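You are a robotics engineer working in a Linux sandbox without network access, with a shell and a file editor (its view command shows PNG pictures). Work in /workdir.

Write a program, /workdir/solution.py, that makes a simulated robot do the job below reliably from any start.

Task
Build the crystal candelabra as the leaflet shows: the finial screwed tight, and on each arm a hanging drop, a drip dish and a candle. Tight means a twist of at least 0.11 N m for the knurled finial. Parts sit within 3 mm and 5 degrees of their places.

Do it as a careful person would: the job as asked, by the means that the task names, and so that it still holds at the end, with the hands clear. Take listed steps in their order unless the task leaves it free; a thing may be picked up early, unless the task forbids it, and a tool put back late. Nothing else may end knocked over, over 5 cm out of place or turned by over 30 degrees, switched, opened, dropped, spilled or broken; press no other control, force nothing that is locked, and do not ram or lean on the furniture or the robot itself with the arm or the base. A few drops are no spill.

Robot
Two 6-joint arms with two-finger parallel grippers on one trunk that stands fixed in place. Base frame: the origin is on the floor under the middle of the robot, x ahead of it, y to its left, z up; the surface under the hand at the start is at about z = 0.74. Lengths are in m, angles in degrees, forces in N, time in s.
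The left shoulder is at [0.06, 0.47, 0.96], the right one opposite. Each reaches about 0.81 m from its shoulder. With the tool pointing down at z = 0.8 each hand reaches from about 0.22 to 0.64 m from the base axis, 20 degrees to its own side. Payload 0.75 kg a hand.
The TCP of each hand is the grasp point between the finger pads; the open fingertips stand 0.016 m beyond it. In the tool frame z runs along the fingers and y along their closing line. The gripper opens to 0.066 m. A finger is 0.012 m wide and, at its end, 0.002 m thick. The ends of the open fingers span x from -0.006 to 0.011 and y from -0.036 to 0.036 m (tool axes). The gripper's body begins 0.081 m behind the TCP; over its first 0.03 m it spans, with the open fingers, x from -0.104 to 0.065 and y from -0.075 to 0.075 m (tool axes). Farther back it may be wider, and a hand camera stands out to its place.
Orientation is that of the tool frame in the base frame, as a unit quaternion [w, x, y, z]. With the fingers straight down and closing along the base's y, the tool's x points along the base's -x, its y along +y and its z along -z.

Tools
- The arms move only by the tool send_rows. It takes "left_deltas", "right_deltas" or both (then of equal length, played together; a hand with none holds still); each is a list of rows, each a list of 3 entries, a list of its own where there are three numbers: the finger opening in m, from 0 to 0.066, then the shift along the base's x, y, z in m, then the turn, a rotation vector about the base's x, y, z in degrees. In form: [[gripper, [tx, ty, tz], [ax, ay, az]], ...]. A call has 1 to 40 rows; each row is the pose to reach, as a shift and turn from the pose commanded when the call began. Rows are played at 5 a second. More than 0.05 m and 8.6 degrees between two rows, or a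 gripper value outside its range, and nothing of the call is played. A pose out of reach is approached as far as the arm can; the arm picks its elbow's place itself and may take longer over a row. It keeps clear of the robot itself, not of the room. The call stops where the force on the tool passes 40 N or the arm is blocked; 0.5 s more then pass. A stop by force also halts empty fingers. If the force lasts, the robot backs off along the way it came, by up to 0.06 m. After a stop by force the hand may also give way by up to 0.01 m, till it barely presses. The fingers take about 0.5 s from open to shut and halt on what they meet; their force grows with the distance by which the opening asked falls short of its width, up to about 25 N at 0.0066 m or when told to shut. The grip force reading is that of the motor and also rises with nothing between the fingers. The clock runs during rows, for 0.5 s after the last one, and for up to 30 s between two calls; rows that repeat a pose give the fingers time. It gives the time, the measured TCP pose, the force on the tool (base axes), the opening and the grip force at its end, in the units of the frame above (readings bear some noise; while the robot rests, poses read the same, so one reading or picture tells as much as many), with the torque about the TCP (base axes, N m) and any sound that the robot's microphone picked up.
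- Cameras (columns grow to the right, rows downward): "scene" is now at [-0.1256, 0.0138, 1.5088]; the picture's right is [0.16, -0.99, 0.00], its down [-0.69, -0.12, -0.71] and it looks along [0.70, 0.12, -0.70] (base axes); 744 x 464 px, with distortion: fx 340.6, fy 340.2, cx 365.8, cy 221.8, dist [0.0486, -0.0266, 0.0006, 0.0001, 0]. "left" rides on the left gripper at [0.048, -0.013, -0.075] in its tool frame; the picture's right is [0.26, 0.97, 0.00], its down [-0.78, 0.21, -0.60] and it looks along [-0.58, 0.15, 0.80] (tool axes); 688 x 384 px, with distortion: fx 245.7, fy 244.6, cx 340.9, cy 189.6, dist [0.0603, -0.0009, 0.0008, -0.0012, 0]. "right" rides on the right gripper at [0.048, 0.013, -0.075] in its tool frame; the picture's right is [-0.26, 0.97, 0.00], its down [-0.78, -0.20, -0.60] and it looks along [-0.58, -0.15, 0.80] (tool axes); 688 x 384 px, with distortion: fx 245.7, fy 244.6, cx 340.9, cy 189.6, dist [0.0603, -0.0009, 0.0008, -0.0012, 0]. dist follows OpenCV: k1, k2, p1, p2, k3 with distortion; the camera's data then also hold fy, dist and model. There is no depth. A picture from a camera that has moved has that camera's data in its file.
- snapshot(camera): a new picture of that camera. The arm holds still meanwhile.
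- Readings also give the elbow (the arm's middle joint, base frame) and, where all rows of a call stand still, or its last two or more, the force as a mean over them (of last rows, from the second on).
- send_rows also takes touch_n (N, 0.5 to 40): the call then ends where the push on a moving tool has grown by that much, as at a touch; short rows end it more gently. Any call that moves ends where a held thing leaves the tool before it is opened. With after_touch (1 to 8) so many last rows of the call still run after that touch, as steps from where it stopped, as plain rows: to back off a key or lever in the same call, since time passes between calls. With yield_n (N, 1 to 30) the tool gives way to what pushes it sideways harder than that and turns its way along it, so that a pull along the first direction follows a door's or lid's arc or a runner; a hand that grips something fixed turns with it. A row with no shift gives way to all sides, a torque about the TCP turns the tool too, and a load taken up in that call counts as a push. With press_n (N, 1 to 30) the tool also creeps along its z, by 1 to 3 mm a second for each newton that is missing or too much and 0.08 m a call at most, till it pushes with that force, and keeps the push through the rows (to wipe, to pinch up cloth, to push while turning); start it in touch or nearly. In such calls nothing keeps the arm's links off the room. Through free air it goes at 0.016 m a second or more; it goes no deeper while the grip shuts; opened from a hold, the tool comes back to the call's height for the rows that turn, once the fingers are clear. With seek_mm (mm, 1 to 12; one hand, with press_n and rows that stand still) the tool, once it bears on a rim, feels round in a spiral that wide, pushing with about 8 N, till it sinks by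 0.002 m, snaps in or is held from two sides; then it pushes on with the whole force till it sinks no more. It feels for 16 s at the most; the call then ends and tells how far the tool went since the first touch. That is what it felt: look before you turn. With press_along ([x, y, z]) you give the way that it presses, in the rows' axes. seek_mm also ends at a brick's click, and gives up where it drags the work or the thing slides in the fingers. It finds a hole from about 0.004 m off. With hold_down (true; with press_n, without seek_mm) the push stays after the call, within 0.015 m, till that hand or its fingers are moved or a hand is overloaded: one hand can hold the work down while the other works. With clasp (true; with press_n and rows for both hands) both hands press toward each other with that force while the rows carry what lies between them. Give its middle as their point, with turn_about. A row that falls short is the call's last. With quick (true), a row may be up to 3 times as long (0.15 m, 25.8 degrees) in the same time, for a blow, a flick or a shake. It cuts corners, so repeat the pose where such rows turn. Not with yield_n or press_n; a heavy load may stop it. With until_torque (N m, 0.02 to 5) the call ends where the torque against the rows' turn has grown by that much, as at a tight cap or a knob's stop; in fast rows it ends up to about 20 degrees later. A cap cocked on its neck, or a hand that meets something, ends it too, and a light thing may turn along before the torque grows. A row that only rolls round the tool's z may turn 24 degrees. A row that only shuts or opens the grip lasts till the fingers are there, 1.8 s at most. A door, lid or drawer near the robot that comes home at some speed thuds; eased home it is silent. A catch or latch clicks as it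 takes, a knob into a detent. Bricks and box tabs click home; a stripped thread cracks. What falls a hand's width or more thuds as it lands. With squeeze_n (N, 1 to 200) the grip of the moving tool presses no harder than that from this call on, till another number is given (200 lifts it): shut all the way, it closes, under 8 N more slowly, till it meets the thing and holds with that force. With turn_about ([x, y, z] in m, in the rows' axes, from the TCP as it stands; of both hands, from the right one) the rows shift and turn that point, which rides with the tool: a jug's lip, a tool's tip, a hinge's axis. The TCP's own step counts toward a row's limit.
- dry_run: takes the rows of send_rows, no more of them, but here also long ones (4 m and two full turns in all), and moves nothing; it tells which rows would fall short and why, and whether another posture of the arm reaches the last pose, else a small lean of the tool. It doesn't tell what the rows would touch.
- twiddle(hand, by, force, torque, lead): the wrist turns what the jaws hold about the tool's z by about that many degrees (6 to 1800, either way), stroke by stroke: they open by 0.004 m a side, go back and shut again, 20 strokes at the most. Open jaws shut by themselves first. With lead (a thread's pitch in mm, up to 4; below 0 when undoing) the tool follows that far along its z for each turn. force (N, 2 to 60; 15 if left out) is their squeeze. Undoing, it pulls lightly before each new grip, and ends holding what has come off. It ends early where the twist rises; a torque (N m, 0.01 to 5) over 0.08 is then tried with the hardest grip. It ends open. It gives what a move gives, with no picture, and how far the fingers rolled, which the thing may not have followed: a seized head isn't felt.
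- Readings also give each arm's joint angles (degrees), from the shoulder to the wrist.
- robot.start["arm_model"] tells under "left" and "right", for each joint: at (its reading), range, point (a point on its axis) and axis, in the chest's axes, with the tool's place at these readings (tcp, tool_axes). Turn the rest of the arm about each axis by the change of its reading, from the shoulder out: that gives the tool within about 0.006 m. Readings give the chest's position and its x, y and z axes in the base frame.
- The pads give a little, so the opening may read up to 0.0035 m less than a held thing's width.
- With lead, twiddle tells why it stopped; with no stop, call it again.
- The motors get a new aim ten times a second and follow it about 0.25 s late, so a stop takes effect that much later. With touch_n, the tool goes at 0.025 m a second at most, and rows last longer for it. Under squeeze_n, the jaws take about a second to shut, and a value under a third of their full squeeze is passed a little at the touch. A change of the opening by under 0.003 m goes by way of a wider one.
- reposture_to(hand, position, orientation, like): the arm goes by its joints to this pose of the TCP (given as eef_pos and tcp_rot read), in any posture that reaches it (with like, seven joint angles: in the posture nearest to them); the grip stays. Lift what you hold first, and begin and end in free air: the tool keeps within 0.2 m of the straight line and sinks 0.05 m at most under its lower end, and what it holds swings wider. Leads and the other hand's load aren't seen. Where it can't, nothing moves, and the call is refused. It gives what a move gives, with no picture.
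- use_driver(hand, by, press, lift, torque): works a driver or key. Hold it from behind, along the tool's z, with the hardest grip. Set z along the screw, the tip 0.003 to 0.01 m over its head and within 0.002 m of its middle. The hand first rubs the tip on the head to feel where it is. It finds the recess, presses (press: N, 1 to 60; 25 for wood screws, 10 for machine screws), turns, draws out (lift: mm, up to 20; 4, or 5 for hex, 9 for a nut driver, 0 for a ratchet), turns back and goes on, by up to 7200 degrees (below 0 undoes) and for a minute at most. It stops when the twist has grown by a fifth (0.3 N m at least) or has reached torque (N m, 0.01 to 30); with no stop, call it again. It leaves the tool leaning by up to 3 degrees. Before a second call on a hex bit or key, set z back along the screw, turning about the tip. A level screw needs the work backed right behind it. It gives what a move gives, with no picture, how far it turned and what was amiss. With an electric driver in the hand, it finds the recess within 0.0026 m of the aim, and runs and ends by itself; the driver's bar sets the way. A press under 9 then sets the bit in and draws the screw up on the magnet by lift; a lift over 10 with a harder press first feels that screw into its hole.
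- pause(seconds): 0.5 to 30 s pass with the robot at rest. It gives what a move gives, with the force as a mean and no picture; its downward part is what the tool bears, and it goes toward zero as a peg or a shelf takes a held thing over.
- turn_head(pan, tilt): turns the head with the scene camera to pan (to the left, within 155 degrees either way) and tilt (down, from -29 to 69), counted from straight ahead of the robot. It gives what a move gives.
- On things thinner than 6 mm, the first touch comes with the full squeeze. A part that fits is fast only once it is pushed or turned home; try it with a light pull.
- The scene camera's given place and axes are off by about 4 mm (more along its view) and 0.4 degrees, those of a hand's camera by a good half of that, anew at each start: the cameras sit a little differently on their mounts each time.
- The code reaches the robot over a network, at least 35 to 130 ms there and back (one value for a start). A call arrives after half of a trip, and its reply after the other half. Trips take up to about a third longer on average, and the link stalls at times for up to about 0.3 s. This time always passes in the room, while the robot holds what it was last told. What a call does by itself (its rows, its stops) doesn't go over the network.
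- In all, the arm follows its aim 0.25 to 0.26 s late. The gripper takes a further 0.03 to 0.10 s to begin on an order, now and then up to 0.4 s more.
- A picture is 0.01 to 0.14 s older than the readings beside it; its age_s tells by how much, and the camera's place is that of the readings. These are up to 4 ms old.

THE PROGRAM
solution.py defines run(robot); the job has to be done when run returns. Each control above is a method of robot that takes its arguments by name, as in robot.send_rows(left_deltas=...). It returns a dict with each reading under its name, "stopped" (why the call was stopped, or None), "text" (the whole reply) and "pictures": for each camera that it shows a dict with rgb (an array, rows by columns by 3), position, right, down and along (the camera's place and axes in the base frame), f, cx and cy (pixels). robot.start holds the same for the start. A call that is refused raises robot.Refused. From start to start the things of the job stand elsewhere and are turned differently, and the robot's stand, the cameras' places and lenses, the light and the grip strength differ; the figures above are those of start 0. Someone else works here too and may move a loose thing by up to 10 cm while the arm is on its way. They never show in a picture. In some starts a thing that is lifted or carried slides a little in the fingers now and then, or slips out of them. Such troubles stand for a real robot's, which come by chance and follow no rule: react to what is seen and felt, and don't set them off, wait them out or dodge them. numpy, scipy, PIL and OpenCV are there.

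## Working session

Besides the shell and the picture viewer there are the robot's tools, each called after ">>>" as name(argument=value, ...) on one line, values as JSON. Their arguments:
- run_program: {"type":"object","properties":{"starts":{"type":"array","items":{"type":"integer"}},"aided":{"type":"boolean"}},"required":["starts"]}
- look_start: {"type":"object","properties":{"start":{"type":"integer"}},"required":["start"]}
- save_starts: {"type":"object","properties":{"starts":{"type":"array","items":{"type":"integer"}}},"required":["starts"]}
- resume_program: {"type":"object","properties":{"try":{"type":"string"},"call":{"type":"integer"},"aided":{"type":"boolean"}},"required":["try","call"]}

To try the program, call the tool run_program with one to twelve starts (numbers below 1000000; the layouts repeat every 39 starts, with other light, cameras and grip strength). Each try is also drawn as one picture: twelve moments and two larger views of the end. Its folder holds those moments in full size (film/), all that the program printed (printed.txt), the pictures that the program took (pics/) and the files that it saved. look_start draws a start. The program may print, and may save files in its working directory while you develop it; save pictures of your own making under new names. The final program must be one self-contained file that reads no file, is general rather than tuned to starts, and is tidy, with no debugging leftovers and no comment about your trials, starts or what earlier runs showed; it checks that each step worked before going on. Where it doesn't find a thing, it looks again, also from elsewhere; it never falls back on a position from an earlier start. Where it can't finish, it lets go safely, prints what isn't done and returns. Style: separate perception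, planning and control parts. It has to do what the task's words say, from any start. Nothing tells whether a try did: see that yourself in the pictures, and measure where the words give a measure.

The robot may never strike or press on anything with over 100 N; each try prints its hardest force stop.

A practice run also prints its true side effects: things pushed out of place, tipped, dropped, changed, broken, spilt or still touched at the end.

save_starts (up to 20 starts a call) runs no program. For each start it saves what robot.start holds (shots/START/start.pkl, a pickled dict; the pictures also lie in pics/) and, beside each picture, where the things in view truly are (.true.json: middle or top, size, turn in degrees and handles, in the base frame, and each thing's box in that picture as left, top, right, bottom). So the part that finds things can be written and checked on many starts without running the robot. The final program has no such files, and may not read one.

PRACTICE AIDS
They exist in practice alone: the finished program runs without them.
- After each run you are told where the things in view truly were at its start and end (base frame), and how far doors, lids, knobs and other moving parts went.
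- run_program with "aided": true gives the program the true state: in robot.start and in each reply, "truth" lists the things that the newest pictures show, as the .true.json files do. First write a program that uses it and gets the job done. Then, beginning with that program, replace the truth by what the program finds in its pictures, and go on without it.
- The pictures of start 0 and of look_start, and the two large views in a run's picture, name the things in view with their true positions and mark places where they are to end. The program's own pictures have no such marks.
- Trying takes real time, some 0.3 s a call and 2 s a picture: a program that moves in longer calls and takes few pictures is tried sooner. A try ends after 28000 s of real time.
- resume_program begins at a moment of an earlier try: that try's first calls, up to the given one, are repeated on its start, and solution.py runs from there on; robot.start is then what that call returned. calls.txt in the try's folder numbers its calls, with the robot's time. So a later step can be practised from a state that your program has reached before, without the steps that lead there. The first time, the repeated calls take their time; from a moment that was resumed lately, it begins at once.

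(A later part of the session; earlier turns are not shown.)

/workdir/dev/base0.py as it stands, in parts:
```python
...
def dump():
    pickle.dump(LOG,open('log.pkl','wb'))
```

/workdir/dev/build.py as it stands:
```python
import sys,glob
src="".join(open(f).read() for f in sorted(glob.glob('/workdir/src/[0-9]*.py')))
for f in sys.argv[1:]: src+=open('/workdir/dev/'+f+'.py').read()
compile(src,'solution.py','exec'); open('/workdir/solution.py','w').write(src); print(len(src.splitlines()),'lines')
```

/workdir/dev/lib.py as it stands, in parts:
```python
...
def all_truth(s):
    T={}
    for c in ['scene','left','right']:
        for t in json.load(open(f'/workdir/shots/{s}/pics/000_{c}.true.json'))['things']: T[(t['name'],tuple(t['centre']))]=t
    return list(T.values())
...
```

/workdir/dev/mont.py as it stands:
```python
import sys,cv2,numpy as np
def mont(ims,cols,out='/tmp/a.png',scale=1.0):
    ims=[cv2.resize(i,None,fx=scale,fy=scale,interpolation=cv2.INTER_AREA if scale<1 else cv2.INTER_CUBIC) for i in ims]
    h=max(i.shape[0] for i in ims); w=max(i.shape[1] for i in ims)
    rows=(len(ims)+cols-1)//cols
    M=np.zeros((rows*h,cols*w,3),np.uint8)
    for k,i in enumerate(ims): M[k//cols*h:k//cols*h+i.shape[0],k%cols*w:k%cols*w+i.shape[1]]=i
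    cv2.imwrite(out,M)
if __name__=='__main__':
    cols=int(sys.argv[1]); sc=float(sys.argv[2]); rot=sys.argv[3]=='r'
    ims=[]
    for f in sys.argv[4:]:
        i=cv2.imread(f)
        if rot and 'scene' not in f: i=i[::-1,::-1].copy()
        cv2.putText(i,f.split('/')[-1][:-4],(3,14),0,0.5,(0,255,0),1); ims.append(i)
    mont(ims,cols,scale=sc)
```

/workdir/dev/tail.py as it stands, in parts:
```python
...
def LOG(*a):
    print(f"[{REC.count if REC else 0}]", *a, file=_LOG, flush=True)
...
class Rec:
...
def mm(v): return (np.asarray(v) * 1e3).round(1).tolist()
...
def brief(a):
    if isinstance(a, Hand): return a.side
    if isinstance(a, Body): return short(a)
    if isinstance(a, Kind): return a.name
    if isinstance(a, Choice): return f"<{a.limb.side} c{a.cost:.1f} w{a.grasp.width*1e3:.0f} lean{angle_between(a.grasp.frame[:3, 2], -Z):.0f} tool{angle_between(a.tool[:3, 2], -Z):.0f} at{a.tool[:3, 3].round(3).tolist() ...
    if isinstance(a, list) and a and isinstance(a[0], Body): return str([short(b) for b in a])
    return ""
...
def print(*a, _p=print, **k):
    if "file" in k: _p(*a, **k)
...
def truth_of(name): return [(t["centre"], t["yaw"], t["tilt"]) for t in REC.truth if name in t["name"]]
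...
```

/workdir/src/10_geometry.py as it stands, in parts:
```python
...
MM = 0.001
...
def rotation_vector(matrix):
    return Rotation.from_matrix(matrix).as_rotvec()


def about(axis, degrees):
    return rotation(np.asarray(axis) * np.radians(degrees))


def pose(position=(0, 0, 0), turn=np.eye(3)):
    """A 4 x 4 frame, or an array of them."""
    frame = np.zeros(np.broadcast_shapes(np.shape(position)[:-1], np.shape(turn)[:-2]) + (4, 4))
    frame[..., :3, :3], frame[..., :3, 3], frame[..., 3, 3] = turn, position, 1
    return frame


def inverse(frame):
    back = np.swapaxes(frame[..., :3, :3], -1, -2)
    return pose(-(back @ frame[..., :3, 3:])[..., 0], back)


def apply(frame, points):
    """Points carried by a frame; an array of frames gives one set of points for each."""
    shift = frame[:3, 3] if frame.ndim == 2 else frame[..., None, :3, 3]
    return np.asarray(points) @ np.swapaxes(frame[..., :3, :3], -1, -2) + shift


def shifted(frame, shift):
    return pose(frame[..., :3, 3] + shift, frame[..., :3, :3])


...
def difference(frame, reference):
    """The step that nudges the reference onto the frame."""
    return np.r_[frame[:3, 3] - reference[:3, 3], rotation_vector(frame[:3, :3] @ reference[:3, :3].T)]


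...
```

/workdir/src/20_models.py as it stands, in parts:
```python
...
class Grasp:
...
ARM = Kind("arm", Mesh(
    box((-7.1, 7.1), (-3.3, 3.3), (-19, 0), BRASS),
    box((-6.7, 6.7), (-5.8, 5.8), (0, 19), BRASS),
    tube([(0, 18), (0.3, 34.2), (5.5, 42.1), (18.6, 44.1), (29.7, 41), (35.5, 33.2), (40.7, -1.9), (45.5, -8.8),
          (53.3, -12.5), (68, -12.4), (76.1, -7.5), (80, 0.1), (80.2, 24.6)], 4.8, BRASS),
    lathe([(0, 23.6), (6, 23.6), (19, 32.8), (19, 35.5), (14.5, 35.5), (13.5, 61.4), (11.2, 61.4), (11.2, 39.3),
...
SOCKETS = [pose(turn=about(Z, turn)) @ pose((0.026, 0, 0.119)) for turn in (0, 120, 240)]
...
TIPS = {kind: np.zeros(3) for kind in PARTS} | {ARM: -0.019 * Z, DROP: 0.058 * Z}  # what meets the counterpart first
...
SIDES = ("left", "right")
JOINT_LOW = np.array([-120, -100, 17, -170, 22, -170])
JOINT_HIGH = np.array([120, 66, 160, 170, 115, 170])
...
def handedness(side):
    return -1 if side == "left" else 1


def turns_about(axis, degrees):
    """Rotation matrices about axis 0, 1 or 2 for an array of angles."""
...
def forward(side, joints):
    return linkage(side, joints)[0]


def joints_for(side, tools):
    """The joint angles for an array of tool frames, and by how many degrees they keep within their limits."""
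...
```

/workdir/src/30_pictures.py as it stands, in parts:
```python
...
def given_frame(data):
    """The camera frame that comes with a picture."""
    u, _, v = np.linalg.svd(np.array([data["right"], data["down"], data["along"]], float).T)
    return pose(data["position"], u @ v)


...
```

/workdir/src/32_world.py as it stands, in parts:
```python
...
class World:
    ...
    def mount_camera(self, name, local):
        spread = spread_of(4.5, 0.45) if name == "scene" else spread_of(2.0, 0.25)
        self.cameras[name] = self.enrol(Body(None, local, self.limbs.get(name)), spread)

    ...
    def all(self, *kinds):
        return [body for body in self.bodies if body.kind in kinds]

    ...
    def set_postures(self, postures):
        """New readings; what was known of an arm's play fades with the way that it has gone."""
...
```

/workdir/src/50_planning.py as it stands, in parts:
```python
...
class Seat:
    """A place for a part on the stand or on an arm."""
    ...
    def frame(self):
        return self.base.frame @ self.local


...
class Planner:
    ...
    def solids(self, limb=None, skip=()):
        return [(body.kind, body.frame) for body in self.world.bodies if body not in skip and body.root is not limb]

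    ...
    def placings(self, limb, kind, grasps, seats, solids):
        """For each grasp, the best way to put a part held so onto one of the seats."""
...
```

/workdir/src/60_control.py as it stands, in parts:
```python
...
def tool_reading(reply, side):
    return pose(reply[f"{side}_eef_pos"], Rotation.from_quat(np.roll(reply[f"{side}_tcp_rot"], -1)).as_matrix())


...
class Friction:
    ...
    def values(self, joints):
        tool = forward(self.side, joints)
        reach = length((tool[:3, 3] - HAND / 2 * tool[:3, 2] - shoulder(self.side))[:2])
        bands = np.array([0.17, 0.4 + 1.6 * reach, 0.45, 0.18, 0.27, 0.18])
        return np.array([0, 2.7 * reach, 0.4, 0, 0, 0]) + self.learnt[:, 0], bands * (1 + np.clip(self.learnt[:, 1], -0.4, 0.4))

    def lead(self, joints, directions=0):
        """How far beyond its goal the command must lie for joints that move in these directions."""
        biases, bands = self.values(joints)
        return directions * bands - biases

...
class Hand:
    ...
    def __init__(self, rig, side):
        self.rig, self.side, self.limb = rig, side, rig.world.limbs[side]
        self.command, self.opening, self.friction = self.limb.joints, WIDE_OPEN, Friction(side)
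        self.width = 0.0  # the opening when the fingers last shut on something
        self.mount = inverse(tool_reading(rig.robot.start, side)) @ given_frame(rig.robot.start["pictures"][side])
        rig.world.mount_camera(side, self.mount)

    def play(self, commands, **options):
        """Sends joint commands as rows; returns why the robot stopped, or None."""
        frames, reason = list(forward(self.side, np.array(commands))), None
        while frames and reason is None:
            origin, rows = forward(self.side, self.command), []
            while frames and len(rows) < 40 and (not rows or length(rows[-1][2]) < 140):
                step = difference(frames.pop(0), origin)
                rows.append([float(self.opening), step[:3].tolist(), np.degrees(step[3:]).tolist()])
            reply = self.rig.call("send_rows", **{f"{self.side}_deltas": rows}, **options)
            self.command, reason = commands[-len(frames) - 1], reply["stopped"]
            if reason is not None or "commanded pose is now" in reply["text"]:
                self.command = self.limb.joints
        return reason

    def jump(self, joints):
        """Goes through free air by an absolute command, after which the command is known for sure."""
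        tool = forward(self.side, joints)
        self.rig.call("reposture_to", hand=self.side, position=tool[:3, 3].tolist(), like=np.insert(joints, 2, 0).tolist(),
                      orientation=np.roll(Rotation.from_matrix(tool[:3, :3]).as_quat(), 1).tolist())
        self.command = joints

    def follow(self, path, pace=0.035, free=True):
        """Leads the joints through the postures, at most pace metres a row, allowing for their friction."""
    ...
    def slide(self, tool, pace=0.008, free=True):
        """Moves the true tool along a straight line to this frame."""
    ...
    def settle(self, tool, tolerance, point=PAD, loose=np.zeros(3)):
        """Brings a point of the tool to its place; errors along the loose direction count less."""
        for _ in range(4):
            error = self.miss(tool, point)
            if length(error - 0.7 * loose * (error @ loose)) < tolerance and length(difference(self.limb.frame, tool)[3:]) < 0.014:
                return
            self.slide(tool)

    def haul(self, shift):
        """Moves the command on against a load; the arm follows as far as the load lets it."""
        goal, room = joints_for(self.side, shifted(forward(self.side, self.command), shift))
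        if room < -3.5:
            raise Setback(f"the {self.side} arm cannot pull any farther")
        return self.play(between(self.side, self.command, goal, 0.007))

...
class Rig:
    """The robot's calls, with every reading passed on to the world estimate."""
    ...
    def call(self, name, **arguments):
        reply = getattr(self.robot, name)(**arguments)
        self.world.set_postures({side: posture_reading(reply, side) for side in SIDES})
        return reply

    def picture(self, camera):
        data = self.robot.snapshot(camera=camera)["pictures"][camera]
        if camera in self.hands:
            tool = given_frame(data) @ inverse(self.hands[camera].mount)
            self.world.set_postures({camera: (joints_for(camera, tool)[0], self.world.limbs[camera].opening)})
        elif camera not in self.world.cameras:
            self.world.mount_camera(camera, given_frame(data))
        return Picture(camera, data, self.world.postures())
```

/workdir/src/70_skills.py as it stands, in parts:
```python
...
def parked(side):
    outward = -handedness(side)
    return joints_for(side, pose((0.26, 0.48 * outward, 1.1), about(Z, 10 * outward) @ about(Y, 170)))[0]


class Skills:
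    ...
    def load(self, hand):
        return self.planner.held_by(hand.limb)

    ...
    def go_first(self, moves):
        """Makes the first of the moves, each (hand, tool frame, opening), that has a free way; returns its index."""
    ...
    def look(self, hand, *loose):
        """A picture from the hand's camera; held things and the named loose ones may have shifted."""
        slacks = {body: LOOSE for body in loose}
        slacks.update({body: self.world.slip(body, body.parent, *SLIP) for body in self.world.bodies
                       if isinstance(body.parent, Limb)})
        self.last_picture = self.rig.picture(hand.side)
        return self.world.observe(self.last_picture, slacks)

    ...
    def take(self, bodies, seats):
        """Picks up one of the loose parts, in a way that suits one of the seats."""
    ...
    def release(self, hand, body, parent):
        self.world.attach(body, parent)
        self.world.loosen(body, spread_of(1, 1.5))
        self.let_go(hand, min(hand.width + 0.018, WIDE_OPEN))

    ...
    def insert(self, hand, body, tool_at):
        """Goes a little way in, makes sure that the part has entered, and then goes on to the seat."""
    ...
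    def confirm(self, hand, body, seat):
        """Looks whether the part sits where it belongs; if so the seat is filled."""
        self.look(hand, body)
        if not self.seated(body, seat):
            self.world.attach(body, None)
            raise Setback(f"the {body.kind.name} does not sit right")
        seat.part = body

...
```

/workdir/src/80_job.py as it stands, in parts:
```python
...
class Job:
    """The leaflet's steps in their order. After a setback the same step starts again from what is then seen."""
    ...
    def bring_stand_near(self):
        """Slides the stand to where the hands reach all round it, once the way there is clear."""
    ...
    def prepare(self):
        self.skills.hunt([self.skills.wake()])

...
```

```bash
cd /workdir && cat > dev/x4.py <<'EOF'

def tool_at(side, position, lean, swing=0):
    sign = -handedness(side)
    return pose(np.array(position) * [1, sign, 1], about(Z, sign * swing) @ about(Y, 180 - lean))
def run(robot):
    global REC
    REC = robot = Rec(robot)
    rig = Rig(robot)
    for side, hand in rig.hands.items():
        hand.follow([np.clip(hand.limb.joints - [0, 25, 0, 0, 0, 0], JOINT_LOW, JOINT_HIGH)], free=False)
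        hand.jump(parked(side))
    random = np.random.default_rng(0); data = []
    W = np.array([1, 1, 1, 1, -1, 1])
    for spots in ([((0.42, 0.14, 1.06), 15, -40), ((0.42, 0.4, 1.0), 0, 0)], [((0.35, 0.4, 0.98), 0, 0), ((0.45, -0.02, 1.06), 60, -50)]):
        for (side, hand), spot in zip(rig.hands.items(), spots):
            hand.follow([joints_for(side, tool_at(side, *spot))[0]], free=False)
        base = {side: hand.limb.joints for side, hand in rig.hands.items()}
        for k in range(7):
            for m in range(6):
                rows, goals = {}, {}
                for side, hand in rig.hands.items():
                    g = goals[side] = base[side] + random.uniform(-0.25, 0.25, 6)
                    bias, b = hand.friction.values(base[side]); c = g - bias
                    if m == 0: cs = [c + b * np.sign(g - hand.limb.joints)] * 3
                    if m in (1, 2, 3):
                        back, n = {1: (0.6, 2), 2: (0.6, 5), 3: (0.35, 1)}[m]
                        cs = [c - W * (back + b)] * 2 + [c + W * (0.8 * b - back)] + [c + W * (b - back * (1 - (i + 1) / n)) for i in range(n)] + [c + W * b] * 2
                    if m == 4: cs = [c + W * b * a * (-1) ** i for i, a in enumerate(np.linspace(2.2, 0.6, 9))]
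                    if m == 5: cs = [c + W * b * a * (-1) ** i for i, a in enumerate((1.5, 1.3, 1.1, 0.9, 0.7)) for _ in range(2)]
                    cs = cs + [c]
                    o = forward(side, hand.command)
                    rows[side + "_deltas"] = [[0.066, s[:3].tolist(), np.degrees(s[3:]).tolist()] for s in (difference(forward(side, x), o) for x in cs)]
                    hand.command = c
                r = rig.call("send_rows", **rows)
                for side, hand in rig.hands.items():
                    data.append((side, m, base[side], goals[side], hand.limb.joints, np.delete(r[side + "_joint angles"], 2), r[side + "_eef_pos"]))
                pickle.dump(data, open("data.pkl", "wb"))
EOF
python dev/build.py tail x4
```

```text
2419 lines
```

>>> run_program(starts=[0,2,4])

```text
start 0: the program crashed; ended at 25 s after 11 calls; force stops 0; side effects: none; picture: runs/017_start0/film.png
truly, at the start (base frame, m): candelabra stand middle [0.368, -0.024, 0.858], turned 82.0 degrees; scroll arm middle [0.3, 0.235, 0.804], turned -84.0 degrees; crystal drop middle [0.274, -0.226, 0.794], turned -90.0 degrees; pink drip dish middle [0.457, -0.478, 0.747], turned 10.0 degrees; cream candle middle [0.485, -0.225, 0.815], turned -90.0 degrees; scroll arm middle [0.407, 0.421, 0.759], turned -167.0 degrees; crystal drop middle [0.276, -0.306, 0.794], turned -90.0 degrees; pink drip dish middle [0.534, -0.093, 0.747], turned -167.0 degrees; cream candle middle [0.485, -0.305, 0.815], turned -90.0 degrees; scroll arm middle [0.401, 0.273, 0.77], turned -134.0 degrees; crystal drop middle [0.276, -0.386, 0.794], turned -90.0 degrees; pink drip dish middle [0.549, -0.424, 0.755], turned -41.0 degrees; cream candle middle [0.485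, -0.385, 0.815], turned -90.0 degrees; pink glass column middle [0.564, 0.353, 0.792], turned -92.0 degrees; knurled finial middle [0.304, 0.501, 0.765], turned -176.0 degrees; candle board middle [0.385, -0.305, 0.764], turned -90.0 degrees
truly, at the end (base frame, m): candelabra stand middle [0.368, -0.024, 0.857], turned 82.0 degrees; scroll arm middle [0.3, 0.235, 0.804], turned -84.0 degrees; crystal drop middle [0.274, -0.226, 0.794], turned -90.0 degrees; pink drip dish middle [0.457, -0.478, 0.747], turned 10.0 degrees; cream candle middle [0.485, -0.225, 0.815], turned -90.0 degrees; scroll arm middle [0.407, 0.421, 0.759], turned -167.0 degrees; crystal drop middle [0.276, -0.306, 0.794], turned -90.0 degrees; pink drip dish middle [0.534, -0.093, 0.747], turned -167.0 degrees; cream candle middle [0.485, -0.305, 0.815], turned -90.0 degrees; scroll arm middle [0.401, 0.273, 0.77], turned -134.0 degrees; crystal drop middle [0.276, -0.386, 0.794], turned -90.0 degrees; pink drip dish middle [0.549, -0.424, 0.755], turned -41.0 degrees; cream candle middle [0.485, -0.385, 0.815], turned -90.0 degrees; pink glass column middle [0.564, 0.353, 0.792], turned -92.0 degrees; knurled finial middle [0.304, 0.501, 0.765], turned -176.0 degrees; candle board middle [0.385, -0.305, 0.764], turned -90.0 degrees
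Traceback (most recent call last):
  File "solution.py", line 2416, in run
    r = rig.call("send_rows", **rows)
  File "solution.py", line 1787, in call
    reply = getattr(self.robot, name)(**arguments)
  File "solution.py", line 2276, in f
    try: out = getattr(s._r, n)(**k)
               ~~~~~~~~~~~~~~~~^^^^^
Refused: row 2 steps farther than a row can; nothing moved

start 2: the program crashed; ended at 25 s after 11 calls; force stops 0; side effects: none; picture: runs/017_start2/film.png
truly, at the start (base frame, m): candelabra stand middle [0.366, 0.2, 0.857], turned -113.0 degrees; scroll arm middle [0.293, 0.43, 0.804], turned -85.0 degrees; crystal drop middle [0.282, -0.012, 0.794], turned -88.0 degrees; pink drip dish middle [0.536, 0.242, 0.747], turned -108.0 degrees; cream candle middle [0.492, -0.002, 0.815], turned -88.0 degrees; scroll arm middle [0.393, 0.439, 0.804], turned -85.0 degrees; crystal drop middle [0.287, -0.091, 0.794], turned -88.0 degrees; pink drip dish middle [0.451, -0.265, 0.747], turned 177.0 degrees; cream candle middle [0.496, -0.082, 0.815], turned -88.0 degrees; scroll arm middle [0.492, 0.449, 0.804], turned -85.0 degrees; crystal drop middle [0.29, -0.171, 0.794], turned -88.0 degrees; pink drip dish middle [0.574, -0.147, 0.755], turned -23.0 degrees; cream candle middle [0.499, -0.162, 0.815], turned -88.0 degrees; pink glass column middle [0.472, 0.668, 0.792], turned -175.0 degrees; knurled finial middle [0.347, 0.713, 0.765], turned 72.0 degrees; candle board middle [0.396, -0.086, 0.764], turned -88.0 degrees
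truly, at the end (base frame, m): candelabra stand middle [0.366, 0.2, 0.857], turned -113.0 degrees; scroll arm middle [0.293, 0.43, 0.804], turned -85.0 degrees; crystal drop middle [0.282, -0.012, 0.794], turned -88.0 degrees; pink drip dish middle [0.536, 0.242, 0.747], turned -108.0 degrees; cream candle middle [0.492, -0.002, 0.815], turned -88.0 degrees; scroll arm middle [0.393, 0.439, 0.804], turned -85.0 degrees; crystal drop middle [0.287, -0.091, 0.794], turned -88.0 degrees; pink drip dish middle [0.451, -0.265, 0.747], turned 177.0 degrees; cream candle middle [0.496, -0.082, 0.815], turned -88.0 degrees; scroll arm middle [0.492, 0.449, 0.804], turned -85.0 degrees; crystal drop middle [0.29, -0.171, 0.794], turned -88.0 degrees; pink drip dish middle [0.574, -0.147, 0.755], turned -23.0 degrees; cream candle middle [0.499, -0.162, 0.815], turned -88.0 degrees; pink glass column middle [0.472, 0.668, 0.792], turned -175.0 degrees; knurled finial middle [0.347, 0.713, 0.765], turned 72.0 degrees; chutney middle [0.31, -0.62, 0.771], turned -103.0 degrees
Traceback (most recent call last):
  File "solution.py", line 2416, in run
    r = rig.call("send_rows", **rows)
  File "solution.py", line 1787, in call
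    reply = getattr(self.robot, name)(**arguments)
  File "solution.py", line 2276, in f
    try: out = getattr(s._r, n)(**k)
               ~~~~~~~~~~~~~~~~^^^^^
Refused: row 2 steps farther than a row can; nothing moved

start 4: the program crashed; ended at 25 s after 11 calls; force stops 0; side effects: none; picture: runs/017_start4/film.png
truly, at the start (base frame, m): candelabra stand middle [0.486, 0.093, 0.857], turned 103.0 degrees; scroll arm middle [0.371, 0.404, 0.77], turned -118.0 degrees; crystal drop middle [0.301, -0.184, 0.794], turned -90.0 degrees; pink drip dish middle [0.412, -0.054, 0.747], turned -165.0 degrees; cream candle middle [0.511, -0.183, 0.815], turned -90.0 degrees; scroll arm middle [0.418, 0.33, 0.804], turned -92.0 degrees; crystal drop middle [0.302, -0.264, 0.794], turned -90.0 degrees; pink drip dish middle [0.404, -0.188, 0.761], turned -173.0 degrees; cream candle middle [0.511, -0.263, 0.815], turned -90.0 degrees; scroll arm middle [0.518, 0.327, 0.804], turned -92.0 degrees; crystal drop middle [0.302, -0.344, 0.794], turned -90.0 degrees; pink drip dish middle [0.354, -0.432, 0.747], turned -180.0 degrees; cream candle middle [0.511, -0.343, 0.815], turned -90.0 degrees; pink glass column middle [0.324, 0.54, 0.792], turned 14.0 degrees; knurled finial middle [0.571, 0.469, 0.779], turned -35.0 degrees; candle board middle [0.411, -0.263, 0.764], turned -90.0 degrees
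truly, at the end (base frame, m): candelabra stand middle [0.486, 0.093, 0.857], turned 103.0 degrees; scroll arm middle [0.371, 0.404, 0.77], turned -118.0 degrees; crystal drop middle [0.301, -0.184, 0.794], turned -90.0 degrees; pink drip dish middle [0.412, -0.054, 0.747], turned -165.0 degrees; cream candle middle [0.511, -0.183, 0.815], turned -90.0 degrees; scroll arm middle [0.418, 0.33, 0.804], turned -92.0 degrees; crystal drop middle [0.302, -0.264, 0.794], turned -90.0 degrees; pink drip dish middle [0.404, -0.188, 0.761], turned -173.0 degrees; cream candle middle [0.511, -0.263, 0.815], turned -90.0 degrees; scroll arm middle [0.518, 0.327, 0.804], turned -92.0 degrees; crystal drop middle [0.302, -0.344, 0.794], turned -90.0 degrees; pink drip dish middle [0.354, -0.432, 0.747], turned -180.0 degrees; cream candle middle [0.511, -0.343, 0.815], turned -90.0 degrees; pink glass column middle [0.324, 0.54, 0.792], turned 14.0 degrees; knurled finial middle [0.571, 0.469, 0.779], turned -35.0 degrees; candle board middle [0.411, -0.263, 0.764], turned -90.0 degrees
Traceback (most recent call last):
  File "solution.py", line 2416, in run
    r = rig.call("send_rows", **rows)
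  File "solution.py", line 1787, in call
    reply = getattr(self.robot, name)(**arguments)
  File "solution.py", line 2276, in f
    try: out = getattr(s._r, n)(**k)
               ~~~~~~~~~~~~~~~~^^^^^
Refused: row 2 steps farther than a row can; nothing moved
```

```bash
cd /workdir && sed -i 's/cs = \[c + W \* b \* a \* (-1) \*\* i for i, a in enumerate(np.linspace(2.2, 0.6, 9))\]/cs = [c + V * (b * 0.7 + a) * (-1) ** i for i, a in enumerate(np.linspace(0.7, 0, 9))]/; s/cs = \[c + W \* b \* a \* (-1) \*\* i for i, a in enumerate((1.5, 1.3, 1.1, 0.9, 0.7)) for _ in range(2)\]/cs = [c + V * (b * 0.7 + a) * (-1) ** i for i, a in enumerate(np.linspace(0.55, 0, 5)) for _ in range(2)]/; s/    W = np.array(\[1, 1, 1, 1, -1, 1\])/    W = np.array([1, 1, 1, 1, -1, 1]); V = np.array([1, 1, -1, 1, -1, 1])/' dev/x4.py && python dev/build.py tail x4
```

```text
2419 lines
```

>>> run_program(starts=[0,2])

```text
start 0: the program ran to its end; ended at 220 s after 92 calls; force stops 0; side effects: none; picture: runs/018_start0/film.png
truly, at the start (base frame, m): candelabra stand middle [0.368, -0.024, 0.858], turned 82.0 degrees; scroll arm middle [0.3, 0.235, 0.804], turned -84.0 degrees; crystal drop middle [0.274, -0.226, 0.794], turned -90.0 degrees; pink drip dish middle [0.457, -0.478, 0.747], turned 10.0 degrees; cream candle middle [0.485, -0.225, 0.815], turned -90.0 degrees; scroll arm middle [0.407, 0.421, 0.759], turned -167.0 degrees; crystal drop middle [0.276, -0.306, 0.794], turned -90.0 degrees; pink drip dish middle [0.534, -0.093, 0.747], turned -167.0 degrees; cream candle middle [0.485, -0.305, 0.815], turned -90.0 degrees; scroll arm middle [0.401, 0.273, 0.77], turned -134.0 degrees; crystal drop middle [0.276, -0.386, 0.794], turned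 -90.0 degrees; pink drip dish middle [0.549, -0.424, 0.755], turned -41.0 degrees; cream candle middle [0.485, -0.385, 0.815], turned -90.0 degrees; pink glass column middle [0.564, 0.353, 0.792], turned -92.0 degrees; knurled finial middle [0.304, 0.501, 0.765], turned -176.0 degrees; candle board middle [0.385, -0.305, 0.764], turned -90.0 degrees
truly, at the end (base frame, m): candelabra stand middle [0.368, -0.024, 0.857], turned 82.0 degrees; scroll arm middle [0.3, 0.235, 0.804], turned -84.0 degrees; crystal drop middle [0.274, -0.226, 0.794], turned -90.0 degrees; pink drip dish middle [0.457, -0.478, 0.747], turned 10.0 degrees; cream candle middle [0.485, -0.225, 0.815], turned -90.0 degrees; scroll arm middle [0.407, 0.421, 0.759], turned -167.0 degrees; crystal drop middle [0.276, -0.306, 0.794], turned -90.0 degrees; pink drip dish middle [0.534, -0.093, 0.747], turned -167.0 degrees; cream candle middle [0.485, -0.305, 0.815], turned -90.0 degrees; scroll arm middle [0.401, 0.273, 0.77], turned -134.0 degrees; crystal drop middle [0.276, -0.386, 0.794], turned -90.0 degrees; pink drip dish middle [0.549, -0.424, 0.755], turned -41.0 degrees; cream candle middle [0.485, -0.385, 0.815], turned -90.0 degrees; pink glass column middle [0.564, 0.353, 0.792], turned -92.0 degrees; knurled finial middle [0.304, 0.501, 0.765], turned -176.0 degrees; arm board middle [0.396, 0.281, 0.764], turned -84.0 degrees

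start 2: the program ran to its end; ended at 220 s after 92 calls; force stops 0; side effects: none; picture: runs/018_start2/film.png
truly, at the start (base frame, m): candelabra stand middle [0.366, 0.2, 0.857], turned -113.0 degrees; scroll arm middle [0.293, 0.43, 0.804], turned -85.0 degrees; crystal drop middle [0.282, -0.012, 0.794], turned -88.0 degrees; pink drip dish middle [0.536, 0.242, 0.747], turned -108.0 degrees; cream candle middle [0.492, -0.002, 0.815], turned -88.0 degrees; scroll arm middle [0.393, 0.439, 0.804], turned -85.0 degrees; crystal drop middle [0.287, -0.091, 0.794], turned -88.0 degrees; pink drip dish middle [0.451, -0.265, 0.747], turned 177.0 degrees; cream candle middle [0.496, -0.082, 0.815], turned -88.0 degrees; scroll arm middle [0.492, 0.449, 0.804], turned -85.0 degrees; crystal drop middle [0.29, -0.171, 0.794], turned -88.0 degrees; pink drip dish middle [0.574, -0.147, 0.755], turned -23.0 degrees; cream candle middle [0.499, -0.162, 0.815], turned -88.0 degrees; pink glass column middle [0.472, 0.668, 0.792], turned -175.0 degrees; knurled finial middle [0.347, 0.713, 0.765], turned 72.0 degrees; candle board middle [0.396, -0.086, 0.764], turned -88.0 degrees
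truly, at the end (base frame, m): candelabra stand middle [0.366, 0.2, 0.857], turned -113.0 degrees; scroll arm middle [0.293, 0.43, 0.804], turned -85.0 degrees; crystal drop middle [0.282, -0.012, 0.794], turned -88.0 degrees; pink drip dish middle [0.536, 0.242, 0.747], turned -108.0 degrees; cream candle middle [0.492, -0.002, 0.815], turned -88.0 degrees; scroll arm middle [0.393, 0.439, 0.804], turned -85.0 degrees; crystal drop middle [0.287, -0.091, 0.794], turned -88.0 degrees; pink drip dish middle [0.451, -0.265, 0.747], turned 177.0 degrees; cream candle middle [0.496, -0.082, 0.815], turned -88.0 degrees; scroll arm middle [0.492, 0.449, 0.804], turned -85.0 degrees; crystal drop middle [0.29, -0.171, 0.794], turned -88.0 degrees; pink drip dish middle [0.574, -0.147, 0.755], turned -23.0 degrees; cream candle middle [0.499, -0.162, 0.815], turned -88.0 degrees; pink glass column middle [0.472, 0.668, 0.792], turned -175.0 degrees; knurled finial middle [0.347, 0.713, 0.765], turned 72.0 degrees; arm board middle [0.389, 0.476, 0.764], turned -85.0 degrees
```

```bash
cd /workdir && cat > /tmp/n.py <<'EOF'
import sys; sys.path.insert(0,'/workdir/dev')
from lib import *
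np.set_printoptions(precision=2,suppress=True,linewidth=200)
tot={m:[] for m in range(6)}
for d in ['018_start0','018_start2']:
    D=pickle.load(open(f'/workdir/runs/{d}/data.pkl','rb'))
    for s in SIDES:
        X_=[x for x in D if x[0]==s]
        for half in (X_[:42],X_[42:]):
            print(d,s,half[0][2].round(0))
            for m in range(6):
                R=[x for x in half if x[1]==m]
                e=np.array([x[4]-x[3] for x in R]); p=np.array([x[6]-forward(s,x[3])[:3,3] for x in R])*1e3
                tot[m].append(p-p.mean(0))
                print('   m',m,'joint mean',e.mean(0),'sd',e.std(0),'| pos mean',p.mean(0),'sd',p.std(0))
for m in tot: print(m,np.concatenate(tot[m]).std(0))
EOF
python /tmp/n.py
```

```text
018_start0 left [43. 16. 71. -1. 79.  3.]
   m 0 joint mean [-0.01  0.   -0.07  0.03  0.07  0.01] sd [0.07 0.09 0.22 0.11 0.12 0.16] | pos mean [-0.03  0.01  0.38] sd [0.65 0.38 0.88]
   m 1 joint mean [ 0.04  0.11  0.04 -0.    0.06  0.09] sd [0.03 0.14 0.28 0.12 0.24 0.11] | pos mean [-0.3  -0.14 -1.26] sd [0.44 0.32 0.8 ]
   m 2 joint mean [ 0.04  0.1   0.21  0.   -0.02  0.02] sd [0.08 0.11 0.19 0.12 0.17 0.18] | pos mean [-0.53  0.01 -2.11] sd [0.42 0.45 0.93]
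   m 3 joint mean [ 0.    0.1   0.15  0.03 -0.03 -0.05] sd [0.12 0.07 0.14 0.17 0.17 0.2 ] | pos mean [-0.24  0.01 -1.75] sd [0.46 0.57 0.46]
   m 4 joint mean [-0.03  0.1   0.12 -0.01 -0.09  0.01] sd [0.08 0.12 0.23 0.13 0.23 0.07] | pos mean [ 0.24  0.13 -1.51] sd [0.58 0.63 0.97]
   m 5 joint mean [ 0.04 -0.02  0.01  0.01  0.    0.08] sd [0.08 0.11 0.19 0.14 0.1  0.21] | pos mean [-0.31 -0.21  0.11] sd [0.59 0.83 0.65]
018_start0 left [ 13. -10. 116.   0.  73.  13.]
   m 0 joint mean [ 0.06 -0.05 -0.01 -0.05 -0.03  0.09] sd [0.1  0.15 0.17 0.13 0.15 0.2 ] | pos mean [ 0.12 -0.16  0.35] sd [0.39 0.39 0.59]
   m 1 joint mean [ 0.04  0.04  0.05  0.08 -0.1   0.06] sd [0.15 0.18 0.14 0.11 0.12 0.22] | pos mean [ 0.01 -0.52 -0.43] sd [0.7  0.58 0.44]
   m 2 joint mean [ 0.1   0.11  0.06  0.06 -0.15  0.13] sd [0.12 0.12 0.1  0.1  0.08 0.15] | pos mean [ 0.07 -0.78 -0.86] sd [0.42 0.46 0.33]
   m 3 joint mean [ 0.04  0.07  0.04  0.04 -0.06 -0.06] sd [0.07 0.08 0.06 0.1  0.05 0.13] | pos mean [-0.07 -0.35 -0.59] sd [0.27 0.38 0.38]
   m 4 joint mean [ 0.01  0.13 -0.11 -0.   -0.03  0.01] sd [0.09 0.09 0.17 0.07 0.15 0.11] | pos mean [ 0.68 -0.22 -0.13] sd [0.61 0.4  0.55]
   m 5 joint mean [ 0.07  0.04 -0.02 -0.1  -0.17  0.06] sd [0.09 0.1  0.09 0.05 0.13 0.19] | pos mean [ 0.69 -0.18 -0.11] sd [0.5  0.45 0.63]
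018_start0 right [11.  2. 99.  0. 79. 11.]
   m 0 joint mean [-0.02  0.07  0.01  0.07 -0.06 -0.06] sd [0.11 0.1  0.11 0.1  0.09 0.07] | pos mean [ 0.18  0.13 -0.5 ] sd [0.83 0.63 0.56]
   m 1 joint mean [ 0.08  0.08 -0.15 -0.   -0.06 -0.03] sd [0.09 0.1  0.13 0.14 0.13 0.09] | pos mean [0.8  0.69 0.22] sd [0.28 0.72 0.2 ]
   m 2 joint mean [ 0.08 -0.11  0.15  0.03 -0.32  0.03] sd [0.1  0.08 0.13 0.07 0.11 0.16] | pos mean [ 0.24  0.7  -0.07] sd [0.53 0.45 0.26]
   m 3 joint mean [ 0.04  0.1  -0.07  0.05 -0.06 -0.06] sd [0.2  0.13 0.15 0.15 0.06 0.23] | pos mean [ 0.53  0.5  -0.3 ] sd [0.51 0.89 0.48]
   m 4 joint mean [-0.01  0.11 -0.06  0.04 -0.08  0.01] sd [0.08 0.17 0.17 0.08 0.1  0.1 ] | pos mean [ 0.58  0.21 -0.41] sd [0.89 0.54 1.29]
   m 5 joint mean [ 0.06  0.17  0.03  0.   -0.24  0.  ] sd [0.11 0.08 0.15 0.11 0.12 0.12] | pos mean [ 0.71  0.54 -1.22] sd [0.97 0.7  0.45]
018_start0 right [52. 20. 81. -5. 19.  6.]
   m 0 joint mean [-0.06  0.    0.02  0.1   0.13 -0.12] sd [0.07 0.09 0.08 0.49 0.14 0.54] | pos mean [ 0.26 -0.58 -0.64] sd [0.25 0.47 0.72]
   m 1 joint mean [ 0.03  0.06 -0.    0.2   0.16 -0.11] sd [0.09 0.11 0.18 0.32 0.18 0.4 ] | pos mean [-0.51  0.15 -1.13] sd [0.59 0.68 0.53]
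   m 2 joint mean [ 0.01  0.09 -0.1   0.17  0.27 -0.04] sd [0.07 0.05 0.1  0.45 0.07 0.6 ] | pos mean [-0.22  0.1  -1.08] sd [0.46 0.39 0.44]
   m 3 joint mean [ 0.02  0.03 -0.07  0.27  0.25 -0.19] sd [0.18 0.11 0.25 1.02 0.19 0.98] | pos mean [-0.45  0.09 -0.5 ] sd [0.7  0.88 1.54]
   m 4 joint mean [-0.03  0.05  0.08  0.02  0.07 -0.01] sd [0.06 0.2  0.14 0.35 0.18 0.32] | pos mean [ 0.11 -0.43 -1.43] sd [0.45 0.34 2.71]
   m 5 joint mean [-0.09  0.01  0.07  0.47  0.23 -0.39] sd [0.07 0.15 0.28 0.36 0.31 0.37] | pos mean [ 0.04 -0.82 -1.47] sd [0.6  0.56 1.25]
018_start2 left [43. 15. 71. -1. 79.  3.]
   m 0 joint mean [-0.05  0.05 -0.08 -0.03  0.11 -0.05] sd [0.08 0.27 0.33 0.13 0.25 0.14] | pos mean [ 0.29  0.41 -0.06] sd [1.04 0.57 1.99]
   m 1 joint mean [-0.07  0.14  0.22  0.09 -0.03  0.01] sd [0.1  0.14 0.13 0.15 0.16 0.15] | pos mean [-0.04  0.46 -2.47] sd [0.43 0.4  1.1 ]
   m 2 joint mean [ 0.06  0.12  0.11 -0.    0.12  0.24] sd [0.07 0.06 0.26 0.07 0.25 0.08] | pos mean [-0.75 -0.02 -1.8 ] sd [0.68 0.22 1.61]
   m 3 joint mean [-0.    0.23 -0.16  0.04  0.23  0.04] sd [0.1  0.09 0.25 0.14 0.22 0.17] | pos mean [ 0.02 -0.15 -1.21] sd [0.63 0.86 1.05]
   m 4 joint mean [-0.02  0.15  0.14  0.01 -0.15 -0.01] sd [0.11 0.13 0.3  0.13 0.23 0.23] | pos mean [ 0.31 -0.15 -2.01] sd [0.61 0.96 1.26]
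   m 5 joint mean [ 0.01 -0.1   0.18 -0.05 -0.09  0.05] sd [0.14 0.13 0.18 0.09 0.17 0.23] | pos mean [-0.23  0.39 -0.15] sd [1.07 1.19 0.59]
018_start2 left [ 14.  -9. 115.   0.  73.  14.]
   m 0 joint mean [-0.02  0.08 -0.12 -0.05 -0.04 -0.05] sd [0.13 0.17 0.24 0.1  0.11 0.21] | pos mean [0.79 0.06 0.21] sd [1.04 0.62 1.08]
   m 1 joint mean [ 0.06  0.03  0.04  0.02 -0.2  -0.12] sd [0.13 0.22 0.22 0.07 0.14 0.19] | pos mean [ 0.44 -0.47 -0.35] sd [0.85 0.81 0.49]
   m 2 joint mean [-0.07  0.08  0.06  0.04 -0.06 -0.12] sd [0.15 0.12 0.11 0.09 0.05 0.17] | pos mean [-0.03  0.26 -0.76] sd [0.5  0.83 0.54]
   m 3 joint mean [ 0.01  0.   -0.02 -0.01 -0.   -0.05] sd [0.08 0.16 0.19 0.07 0.18 0.11] | pos mean [ 0.09 -0.05  0.07] sd [0.81 0.36 0.39]
   m 4 joint mean [-0.01  0.02 -0.22  0.07  0.06 -0.1 ] sd [0.19 0.08 0.09 0.05 0.11 0.24] | pos mean [ 0.82 -0.36  1.03] sd [0.49 0.91 0.73]
   m 5 joint mean [ 0.02 -0.08 -0.04 -0.05  0.03 -0.08] sd [0.11 0.22 0.18 0.1  0.15 0.13] | pos mean [0.08 0.06 0.63] sd [1.2  0.36 0.9 ]
018_start2 right [11.  2. 99.  0. 79. 11.]
   m 0 joint mean [-0.05  0.11 -0.04 -0.02 -0.08  0.03] sd [0.12 0.11 0.17 0.11 0.12 0.15] | pos mean [ 0.61 -0.27 -0.5 ] sd [0.57 0.54 0.85]
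   m 1 joint mean [ 0.04 -0.03  0.09 -0.02 -0.01  0.06] sd [0.12 0.2  0.31 0.07 0.13 0.16] | pos mean [-0.42  0.12 -0.24] sd [1.15 0.56 0.68]
   m 2 joint mean [ 0.03 -0.04  0.21  0.   -0.09  0.04] sd [0.14 0.14 0.09 0.1  0.17 0.11] | pos mean [-0.66  0.1  -0.81] sd [0.6  0.71 0.52]
   m 3 joint mean [ 0.08  0.01  0.01 -0.01  0.07  0.09] sd [0.09 0.1  0.17 0.06 0.16 0.22] | pos mean [-0.38  0.39 -0.13] sd [0.55 0.48 0.89]
   m 4 joint mean [ 0.06  0.    0.01  0.02 -0.06  0.09] sd [0.09 0.2  0.15 0.07 0.08 0.05] | pos mean [ 0.1   0.46 -0.04] sd [0.49 0.63 1.6 ]
   m 5 joint mean [-0.02  0.16 -0.07  0.06 -0.13  0.05] sd [0.2  0.14 0.15 0.1  0.08 0.16] | pos mean [ 0.84  0.24 -0.69] sd [0.58 1.06 0.81]
018_start2 right [52. 20. 82. -6. 19.  7.]
   m 0 joint mean [-0.06  0.06  0.07  0.28  0.07 -0.32] sd [0.08 0.1  0.21 0.64 0.18 0.57] | pos mean [ 0.13 -0.41 -1.45] sd [0.68 0.26 0.88]
   m 1 joint mean [-0.07  0.06  0.12  0.06  0.04 -0.04] sd [0.1  0.08 0.17 0.69 0.16 0.67] | pos mean [ 0.37 -0.7  -1.8 ] sd [0.56 0.48 0.99]
   m 2 joint mean [ 0.05  0.08 -0.04  0.05  0.36  0.06] sd [0.11 0.15 0.13 0.44 0.13 0.52] | pos mean [-0.63  0.   -1.55] sd [0.85 0.57 1.24]
   m 3 joint mean [-0.1  -0.05  0.    0.29  0.2  -0.3 ] sd [0.09 0.07 0.11 0.37 0.19 0.36] | pos mean [ 0.37 -0.88 -0.19] sd [0.81 0.6  0.73]
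   m 4 joint mean [ 0.01 -0.02  0.13 -0.12  0.3   0.17] sd [0.06 0.16 0.29 0.28 0.23 0.28] | pos mean [-0.44 -0.82 -1.69] sd [0.52 0.69 2.7 ]
   m 5 joint mean [-0.01  0.02 -0.03 -0.17  0.19  0.25] sd [0.07 0.09 0.18 0.35 0.26 0.32] | pos mean [ 0.13 -0.37 -0.46] sd [0.48 0.62 0.81]
0 [0.73 0.5  1.04]
1 [0.67 0.59 0.71]
2 [0.57 0.54 0.86]
3 [0.62 0.66 0.83]
4 [0.59 0.67 1.67]
5 [0.8  0.77 0.8 ]
```

```bash
cd /workdir && python - <<'EOF'
import re
p='src/60_control.py'; s=open(p).read()
s=s.replace('''        if camera in self.hands:
            tool = given_frame(data) @ inverse(self.hands[camera].mount)
            self.world.set_postures({camera: (joints_for(camera, tool)[0], self.world.limbs[camera].opening)})
        elif camera not in self.world.cameras:
''','''        if camera not in self.world.cameras:
''')
s=s.replace('''        self.mount = inverse(tool_reading(rig.robot.start, side)) @ given_frame(rig.robot.start["pictures"][side])
        rig.world.mount_camera(side, self.mount)
''','''        start = rig.robot.start
        rig.world.mount_camera(side, inverse(tool_reading(start, side)) @ given_frame(start["pictures"][side]))
''')
s=s.replace('''            if reason is not None or "commanded pose is now" in reply["text"]:
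                self.command = self.limb.joints
        return reason
''','''            if reason is not None or "commanded pose is now" in reply["text"] or "press_n" in options:
                self.jump(self.limb.joints + self.friction.lead(self.limb.joints))
        return reason
''')
s=s.replace('''    def haul(self, shift):''','''    def wiggle(self, tool, radius, turns=4, rows=9):
        """Leads the tool round this frame in a level spiral, so that a part that bears on a rim finds its hole."""
        share = np.linspace(0, 1, turns * rows)
        offsets = radius * (0.2 + 0.8 * share)[:, None] * turns_about(2, 360 * turns * share)[:, :, 0]
        path = self.limb.joints_for(shifted(tool, np.r_[offsets, np.zeros((2, 3))]))[0]
        ways = np.gradient(path, axis=0)
        ways = np.clip(3 * ways / (np.abs(ways).max(0) + 0.1), -1, 1)
        return self.play([joints + self.friction.lead(joints, way) for joints, way in zip(path, ways)])

    def haul(self, shift):''')
open(p,'w').write(s)
EOF
cat > dev/x5.py <<'EOF'

def run(robot):
    global REC
    REC = Rec(robot)
    job = Job(REC); job.prepare(); S = job.skills
    job.bring_stand_near()
    seats = [Seat(ARM, job.stand, socket) for socket in SOCKETS]
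    base = [g.cost for g in ARM.grasps]
    tests = {"block": lambda g: abs(g.width - 0.0116) < 1e-4, "radial": lambda g: g.width > 0.02 and abs(g.frame[0, 1]) > 0.9,
             "tangent": lambda g: g.width > 0.02 and abs(g.frame[1, 1]) > 0.9}
    rnd = np.random.default_rng(int(abs(robot.start["left_eef_pos"][0]) * 1e4))
    for name, test in tests.items():
        try:
            for g, c in zip(ARM.grasps, base): g.cost = c + (0 if test(g) else 5)
            LOG("=== GRASP", name)
            free = [s for s in seats if s.part is None]
            hand = S.take([b for b in job.world.all(ARM) if b.parent is None], free)
            body = S.load(hand)
            choice = job.planner.placings(hand.limb, ARM, [Grasp(inverse(body.local), hand.width + 0.002)], free, job.planner.solids(hand.limb))[0]
            LOG(brief(choice), "closing", inverse(body.local)[:3, 1].round(2))
            seat = choice.seat
            tool_at = lambda offset: seat.frame @ pose(offset) @ inverse(body.local)
            tip = lambda: mm(apply(inverse(seat.frame) @ body.frame, TIPS[ARM]))
            tilt = lambda: np.degrees(rotation_vector((inverse(seat.frame) @ body.frame)[:3, :3])).round(1).tolist()
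            S.go_first([(hand, tool_at(0.036 * Z), None)]); S.look(hand)
            for k, (method, r) in enumerate([("own", 0), ("own", 1.5), ("own", 2.5), ("seek", 0), ("seek", 2), ("own", 1)]):
                off = r * MM * about(Z, rnd.uniform(0, 360))[:, 0]
                hand.slide(tool_at(off + 0.023 * Z), free=False); S.look(hand)
                hand.settle(tool_at(off + 0.023 * Z), 0.0008, apply(body.local, TIPS[ARM]), Z)
                LOG("TRY", method, mm(off), "hover tip", tip(), tilt())
                if method == "own":
                    hand.slide(tool_at(off + 0.013 * Z), 0.003, free=False); LOG("   plain tip", tip())
                    if tip()[2] > -3:
                        hand.wiggle(tool_at(off + 0.013 * Z), 0.0045); LOG("   wiggle tip", tip(), REC.last[hand.side + "_wrist_force"])
                else:
                    r = S.rig.call("send_rows", **{hand.side + "_deltas": [[0, [0, 0, 0], [0, 0, 0]]] * 3}, press_n=6, seek_mm=4, press_along=[0, 0, -1])
                    LOG("   seek tip", tip(), r[hand.side + "_wrist_force"], r["text"].splitlines()[-1][:300])
                    hand.jump(hand.limb.joints + hand.friction.lead(hand.limb.joints)); LOG("   jump tip", tip(), REC.last[hand.side + "_wrist_force"])
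                S.look(hand); LOG("   seen tip", tip(), tilt())
                if k < 5: hand.slide(shifted(hand.limb.frame, (23 - 19 - tip()[2]) * MM * Z), free=False)
            for depth in (0, -0.006, -0.012):
                hand.slide(shifted(hand.limb.frame, (depth - 0.019 - tip()[2] * MM) * Z), 0.006, free=False); LOG("   push", depth, tip(), tilt(), REC.last[hand.side + "_wrist_force"])
            S.look(hand); LOG("   seen tip", tip(), tilt())
            S.release(hand, body, seat.base); S.confirm(hand, body, seat)
            LOG(truth_of("scroll"))
        except Setback:
            for hand in S.hands.values():
                if S.load(hand) is not None: return
        except Exception: LOG(traceback.format_exc()); return
EOF
python - <<'EOF'
import sys; sys.path.insert(0,'/workdir/dev')
from lib import *
for s in range(39):
    T=all_truth(s); st=[t for t in T if 'stand' in t['name']]
    arms=[t['tilt'] for t in T if t['name']=='scroll arm']
    print(s,st[0]['centre'][:2] if st else None,arms,'col',[t['tilt'] for t in T if 'column' in t['name']],'fin',[t['tilt'] for t in T if 'finial' in t['name']],'dish',[t['tilt'] for t in T if 'dish' in t['name']])
EOF
python dev/build.py tail x5
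```

```text
0 [0.368, -0.024] [3, 92, 82] col [0] fin [0] dish [0, 0, 26]
1 [0.493, 0.16] [3, 82, 3] col [89] fin [0] dish [0, 0, 0]
2 [0.366, 0.2] [3, 3, 3] col [0] fin [0] dish [0, 0, 25]
3 [0.451, 0.193] [3, 3, 84] col [0] fin [93] dish [24, 0, 0]
4 [0.486, 0.093] [83, 3, 3] col [0] fin [0] dish [0, 0, 0]
5 [0.387, 0.091] [3, 3, 6] col [0] fin [0] dish [0, 0, 11]
6 [0.502, 0.117] [3, 82, 1] col [0] fin [0] dish [0, 0, 0]
7 [0.385, 0.06] [80, 3, 2] col [0] fin [0] dish [0, 0, 0]
8 [0.494, -0.009] [3, 82, 103] col [0] fin [0] dish [36, 0, 0]
9 [0.507, 0.104] [1, 3, 82] col [87] fin [0] dish [0, 0, 0]
10 [0.39, 0.085] [3, 75, 3] col [0] fin [93] dish [0, 0, 0]
11 [0.49, 0.038] [3, 3, 3] col [0] fin [0] dish [0, 0, 0]
12 [0.414, 0.074] [64, 3, 86] col [0] fin [0] dish [26, 0, 0]
13 [0.395, 0.046] [3, 3, 3] col [0] fin [0] dish [0, 0, 0]
14 [0.433, 0.096] [3, 3, 90] col [80] fin [0] dish [0, 11, 0]
15 [0.384, 0.122] [76, 3, 60] col [0] fin [0] dish [0, 0, 0]
16 [0.579, 0.151] [3, 61, 80] col [0] fin [0] dish [0, 0, 38]
17 [0.483, 0.116] [3, 84, 3] col [0] fin [0] dish [0, 0, 0]
18 [0.414, -0.077] [2, 3, 3] col [0] fin [0] dish [0, 0, 0]
19 [0.356, -0.03] [3, 3, 3] col [0] fin [0] dish [0, 0, 0]
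20 [0.46, -0.031] [3, 82, 3] col [0] fin [93] dish [0, 0, 0]
21 [0.394, 0.028] [3, 3, 60] col [0] fin [93] dish [0, 0, 0]
22 [0.37, 0.198] [3, 84, 3] col [0] fin [0] dish [27, 0, 12]
23 [0.401, 0.051] [3, 3, 82] col [0] fin [0] dish [0, 0, 0]
24 [0.487, 0.024] [1, 3, 29] col [0] fin [0] dish [36, 0, 0]
25 [0.448, 0.062] [3, 3, 3] col [0] fin [0] dish [0, 17, 0]
26 [0.46, 0.022] [3, 3, 3] col [0] fin [0] dish [0, 12, 0]
27 [0.522, 0.157] [3, 99, 3] col [0] fin [0] dish [0, 16, 0]
28 [0.394, 0.106] [134, 3, 82] col [0] fin [0] dish [0, 0, 0]
29 [0.488, 0.023] [3, 3, 118] col [0] fin [0] dish [0, 0, 30]
30 [0.46, 0.066] [1, 3, 1] col [0] fin [0] dish [0, 0, 0]
31 [0.393, 0.22] [3, 82, 90] col [0] fin [0] dish [0, 0, 0]
32 [0.457, 0.13] [1, 3, 82] col [0] fin [0] dish [12, 0, 11]
33 [0.427, 0.04] [3, 3, 3] col [0] fin [0] dish [0, 12, 33]
34 [0.385, 0.062] [3, 3, 3] col [87] fin [0] dish [0, 0, 16]
35 [0.493, 0.072] [73, 3, 3] col [0] fin [0] dish [0, 19, 0]
36 [0.431, 0.063] [3, 3, 106] col [0] fin [0] dish [0, 31, 0]
37 [0.346, 0.052] [3, 77, 3] col [0] fin [0] dish [0, 0, 27]
38 [0.388, -0.033] [3, 2, 3] col [0] fin [0] dish [0, 24, 0]
2437 lines
```

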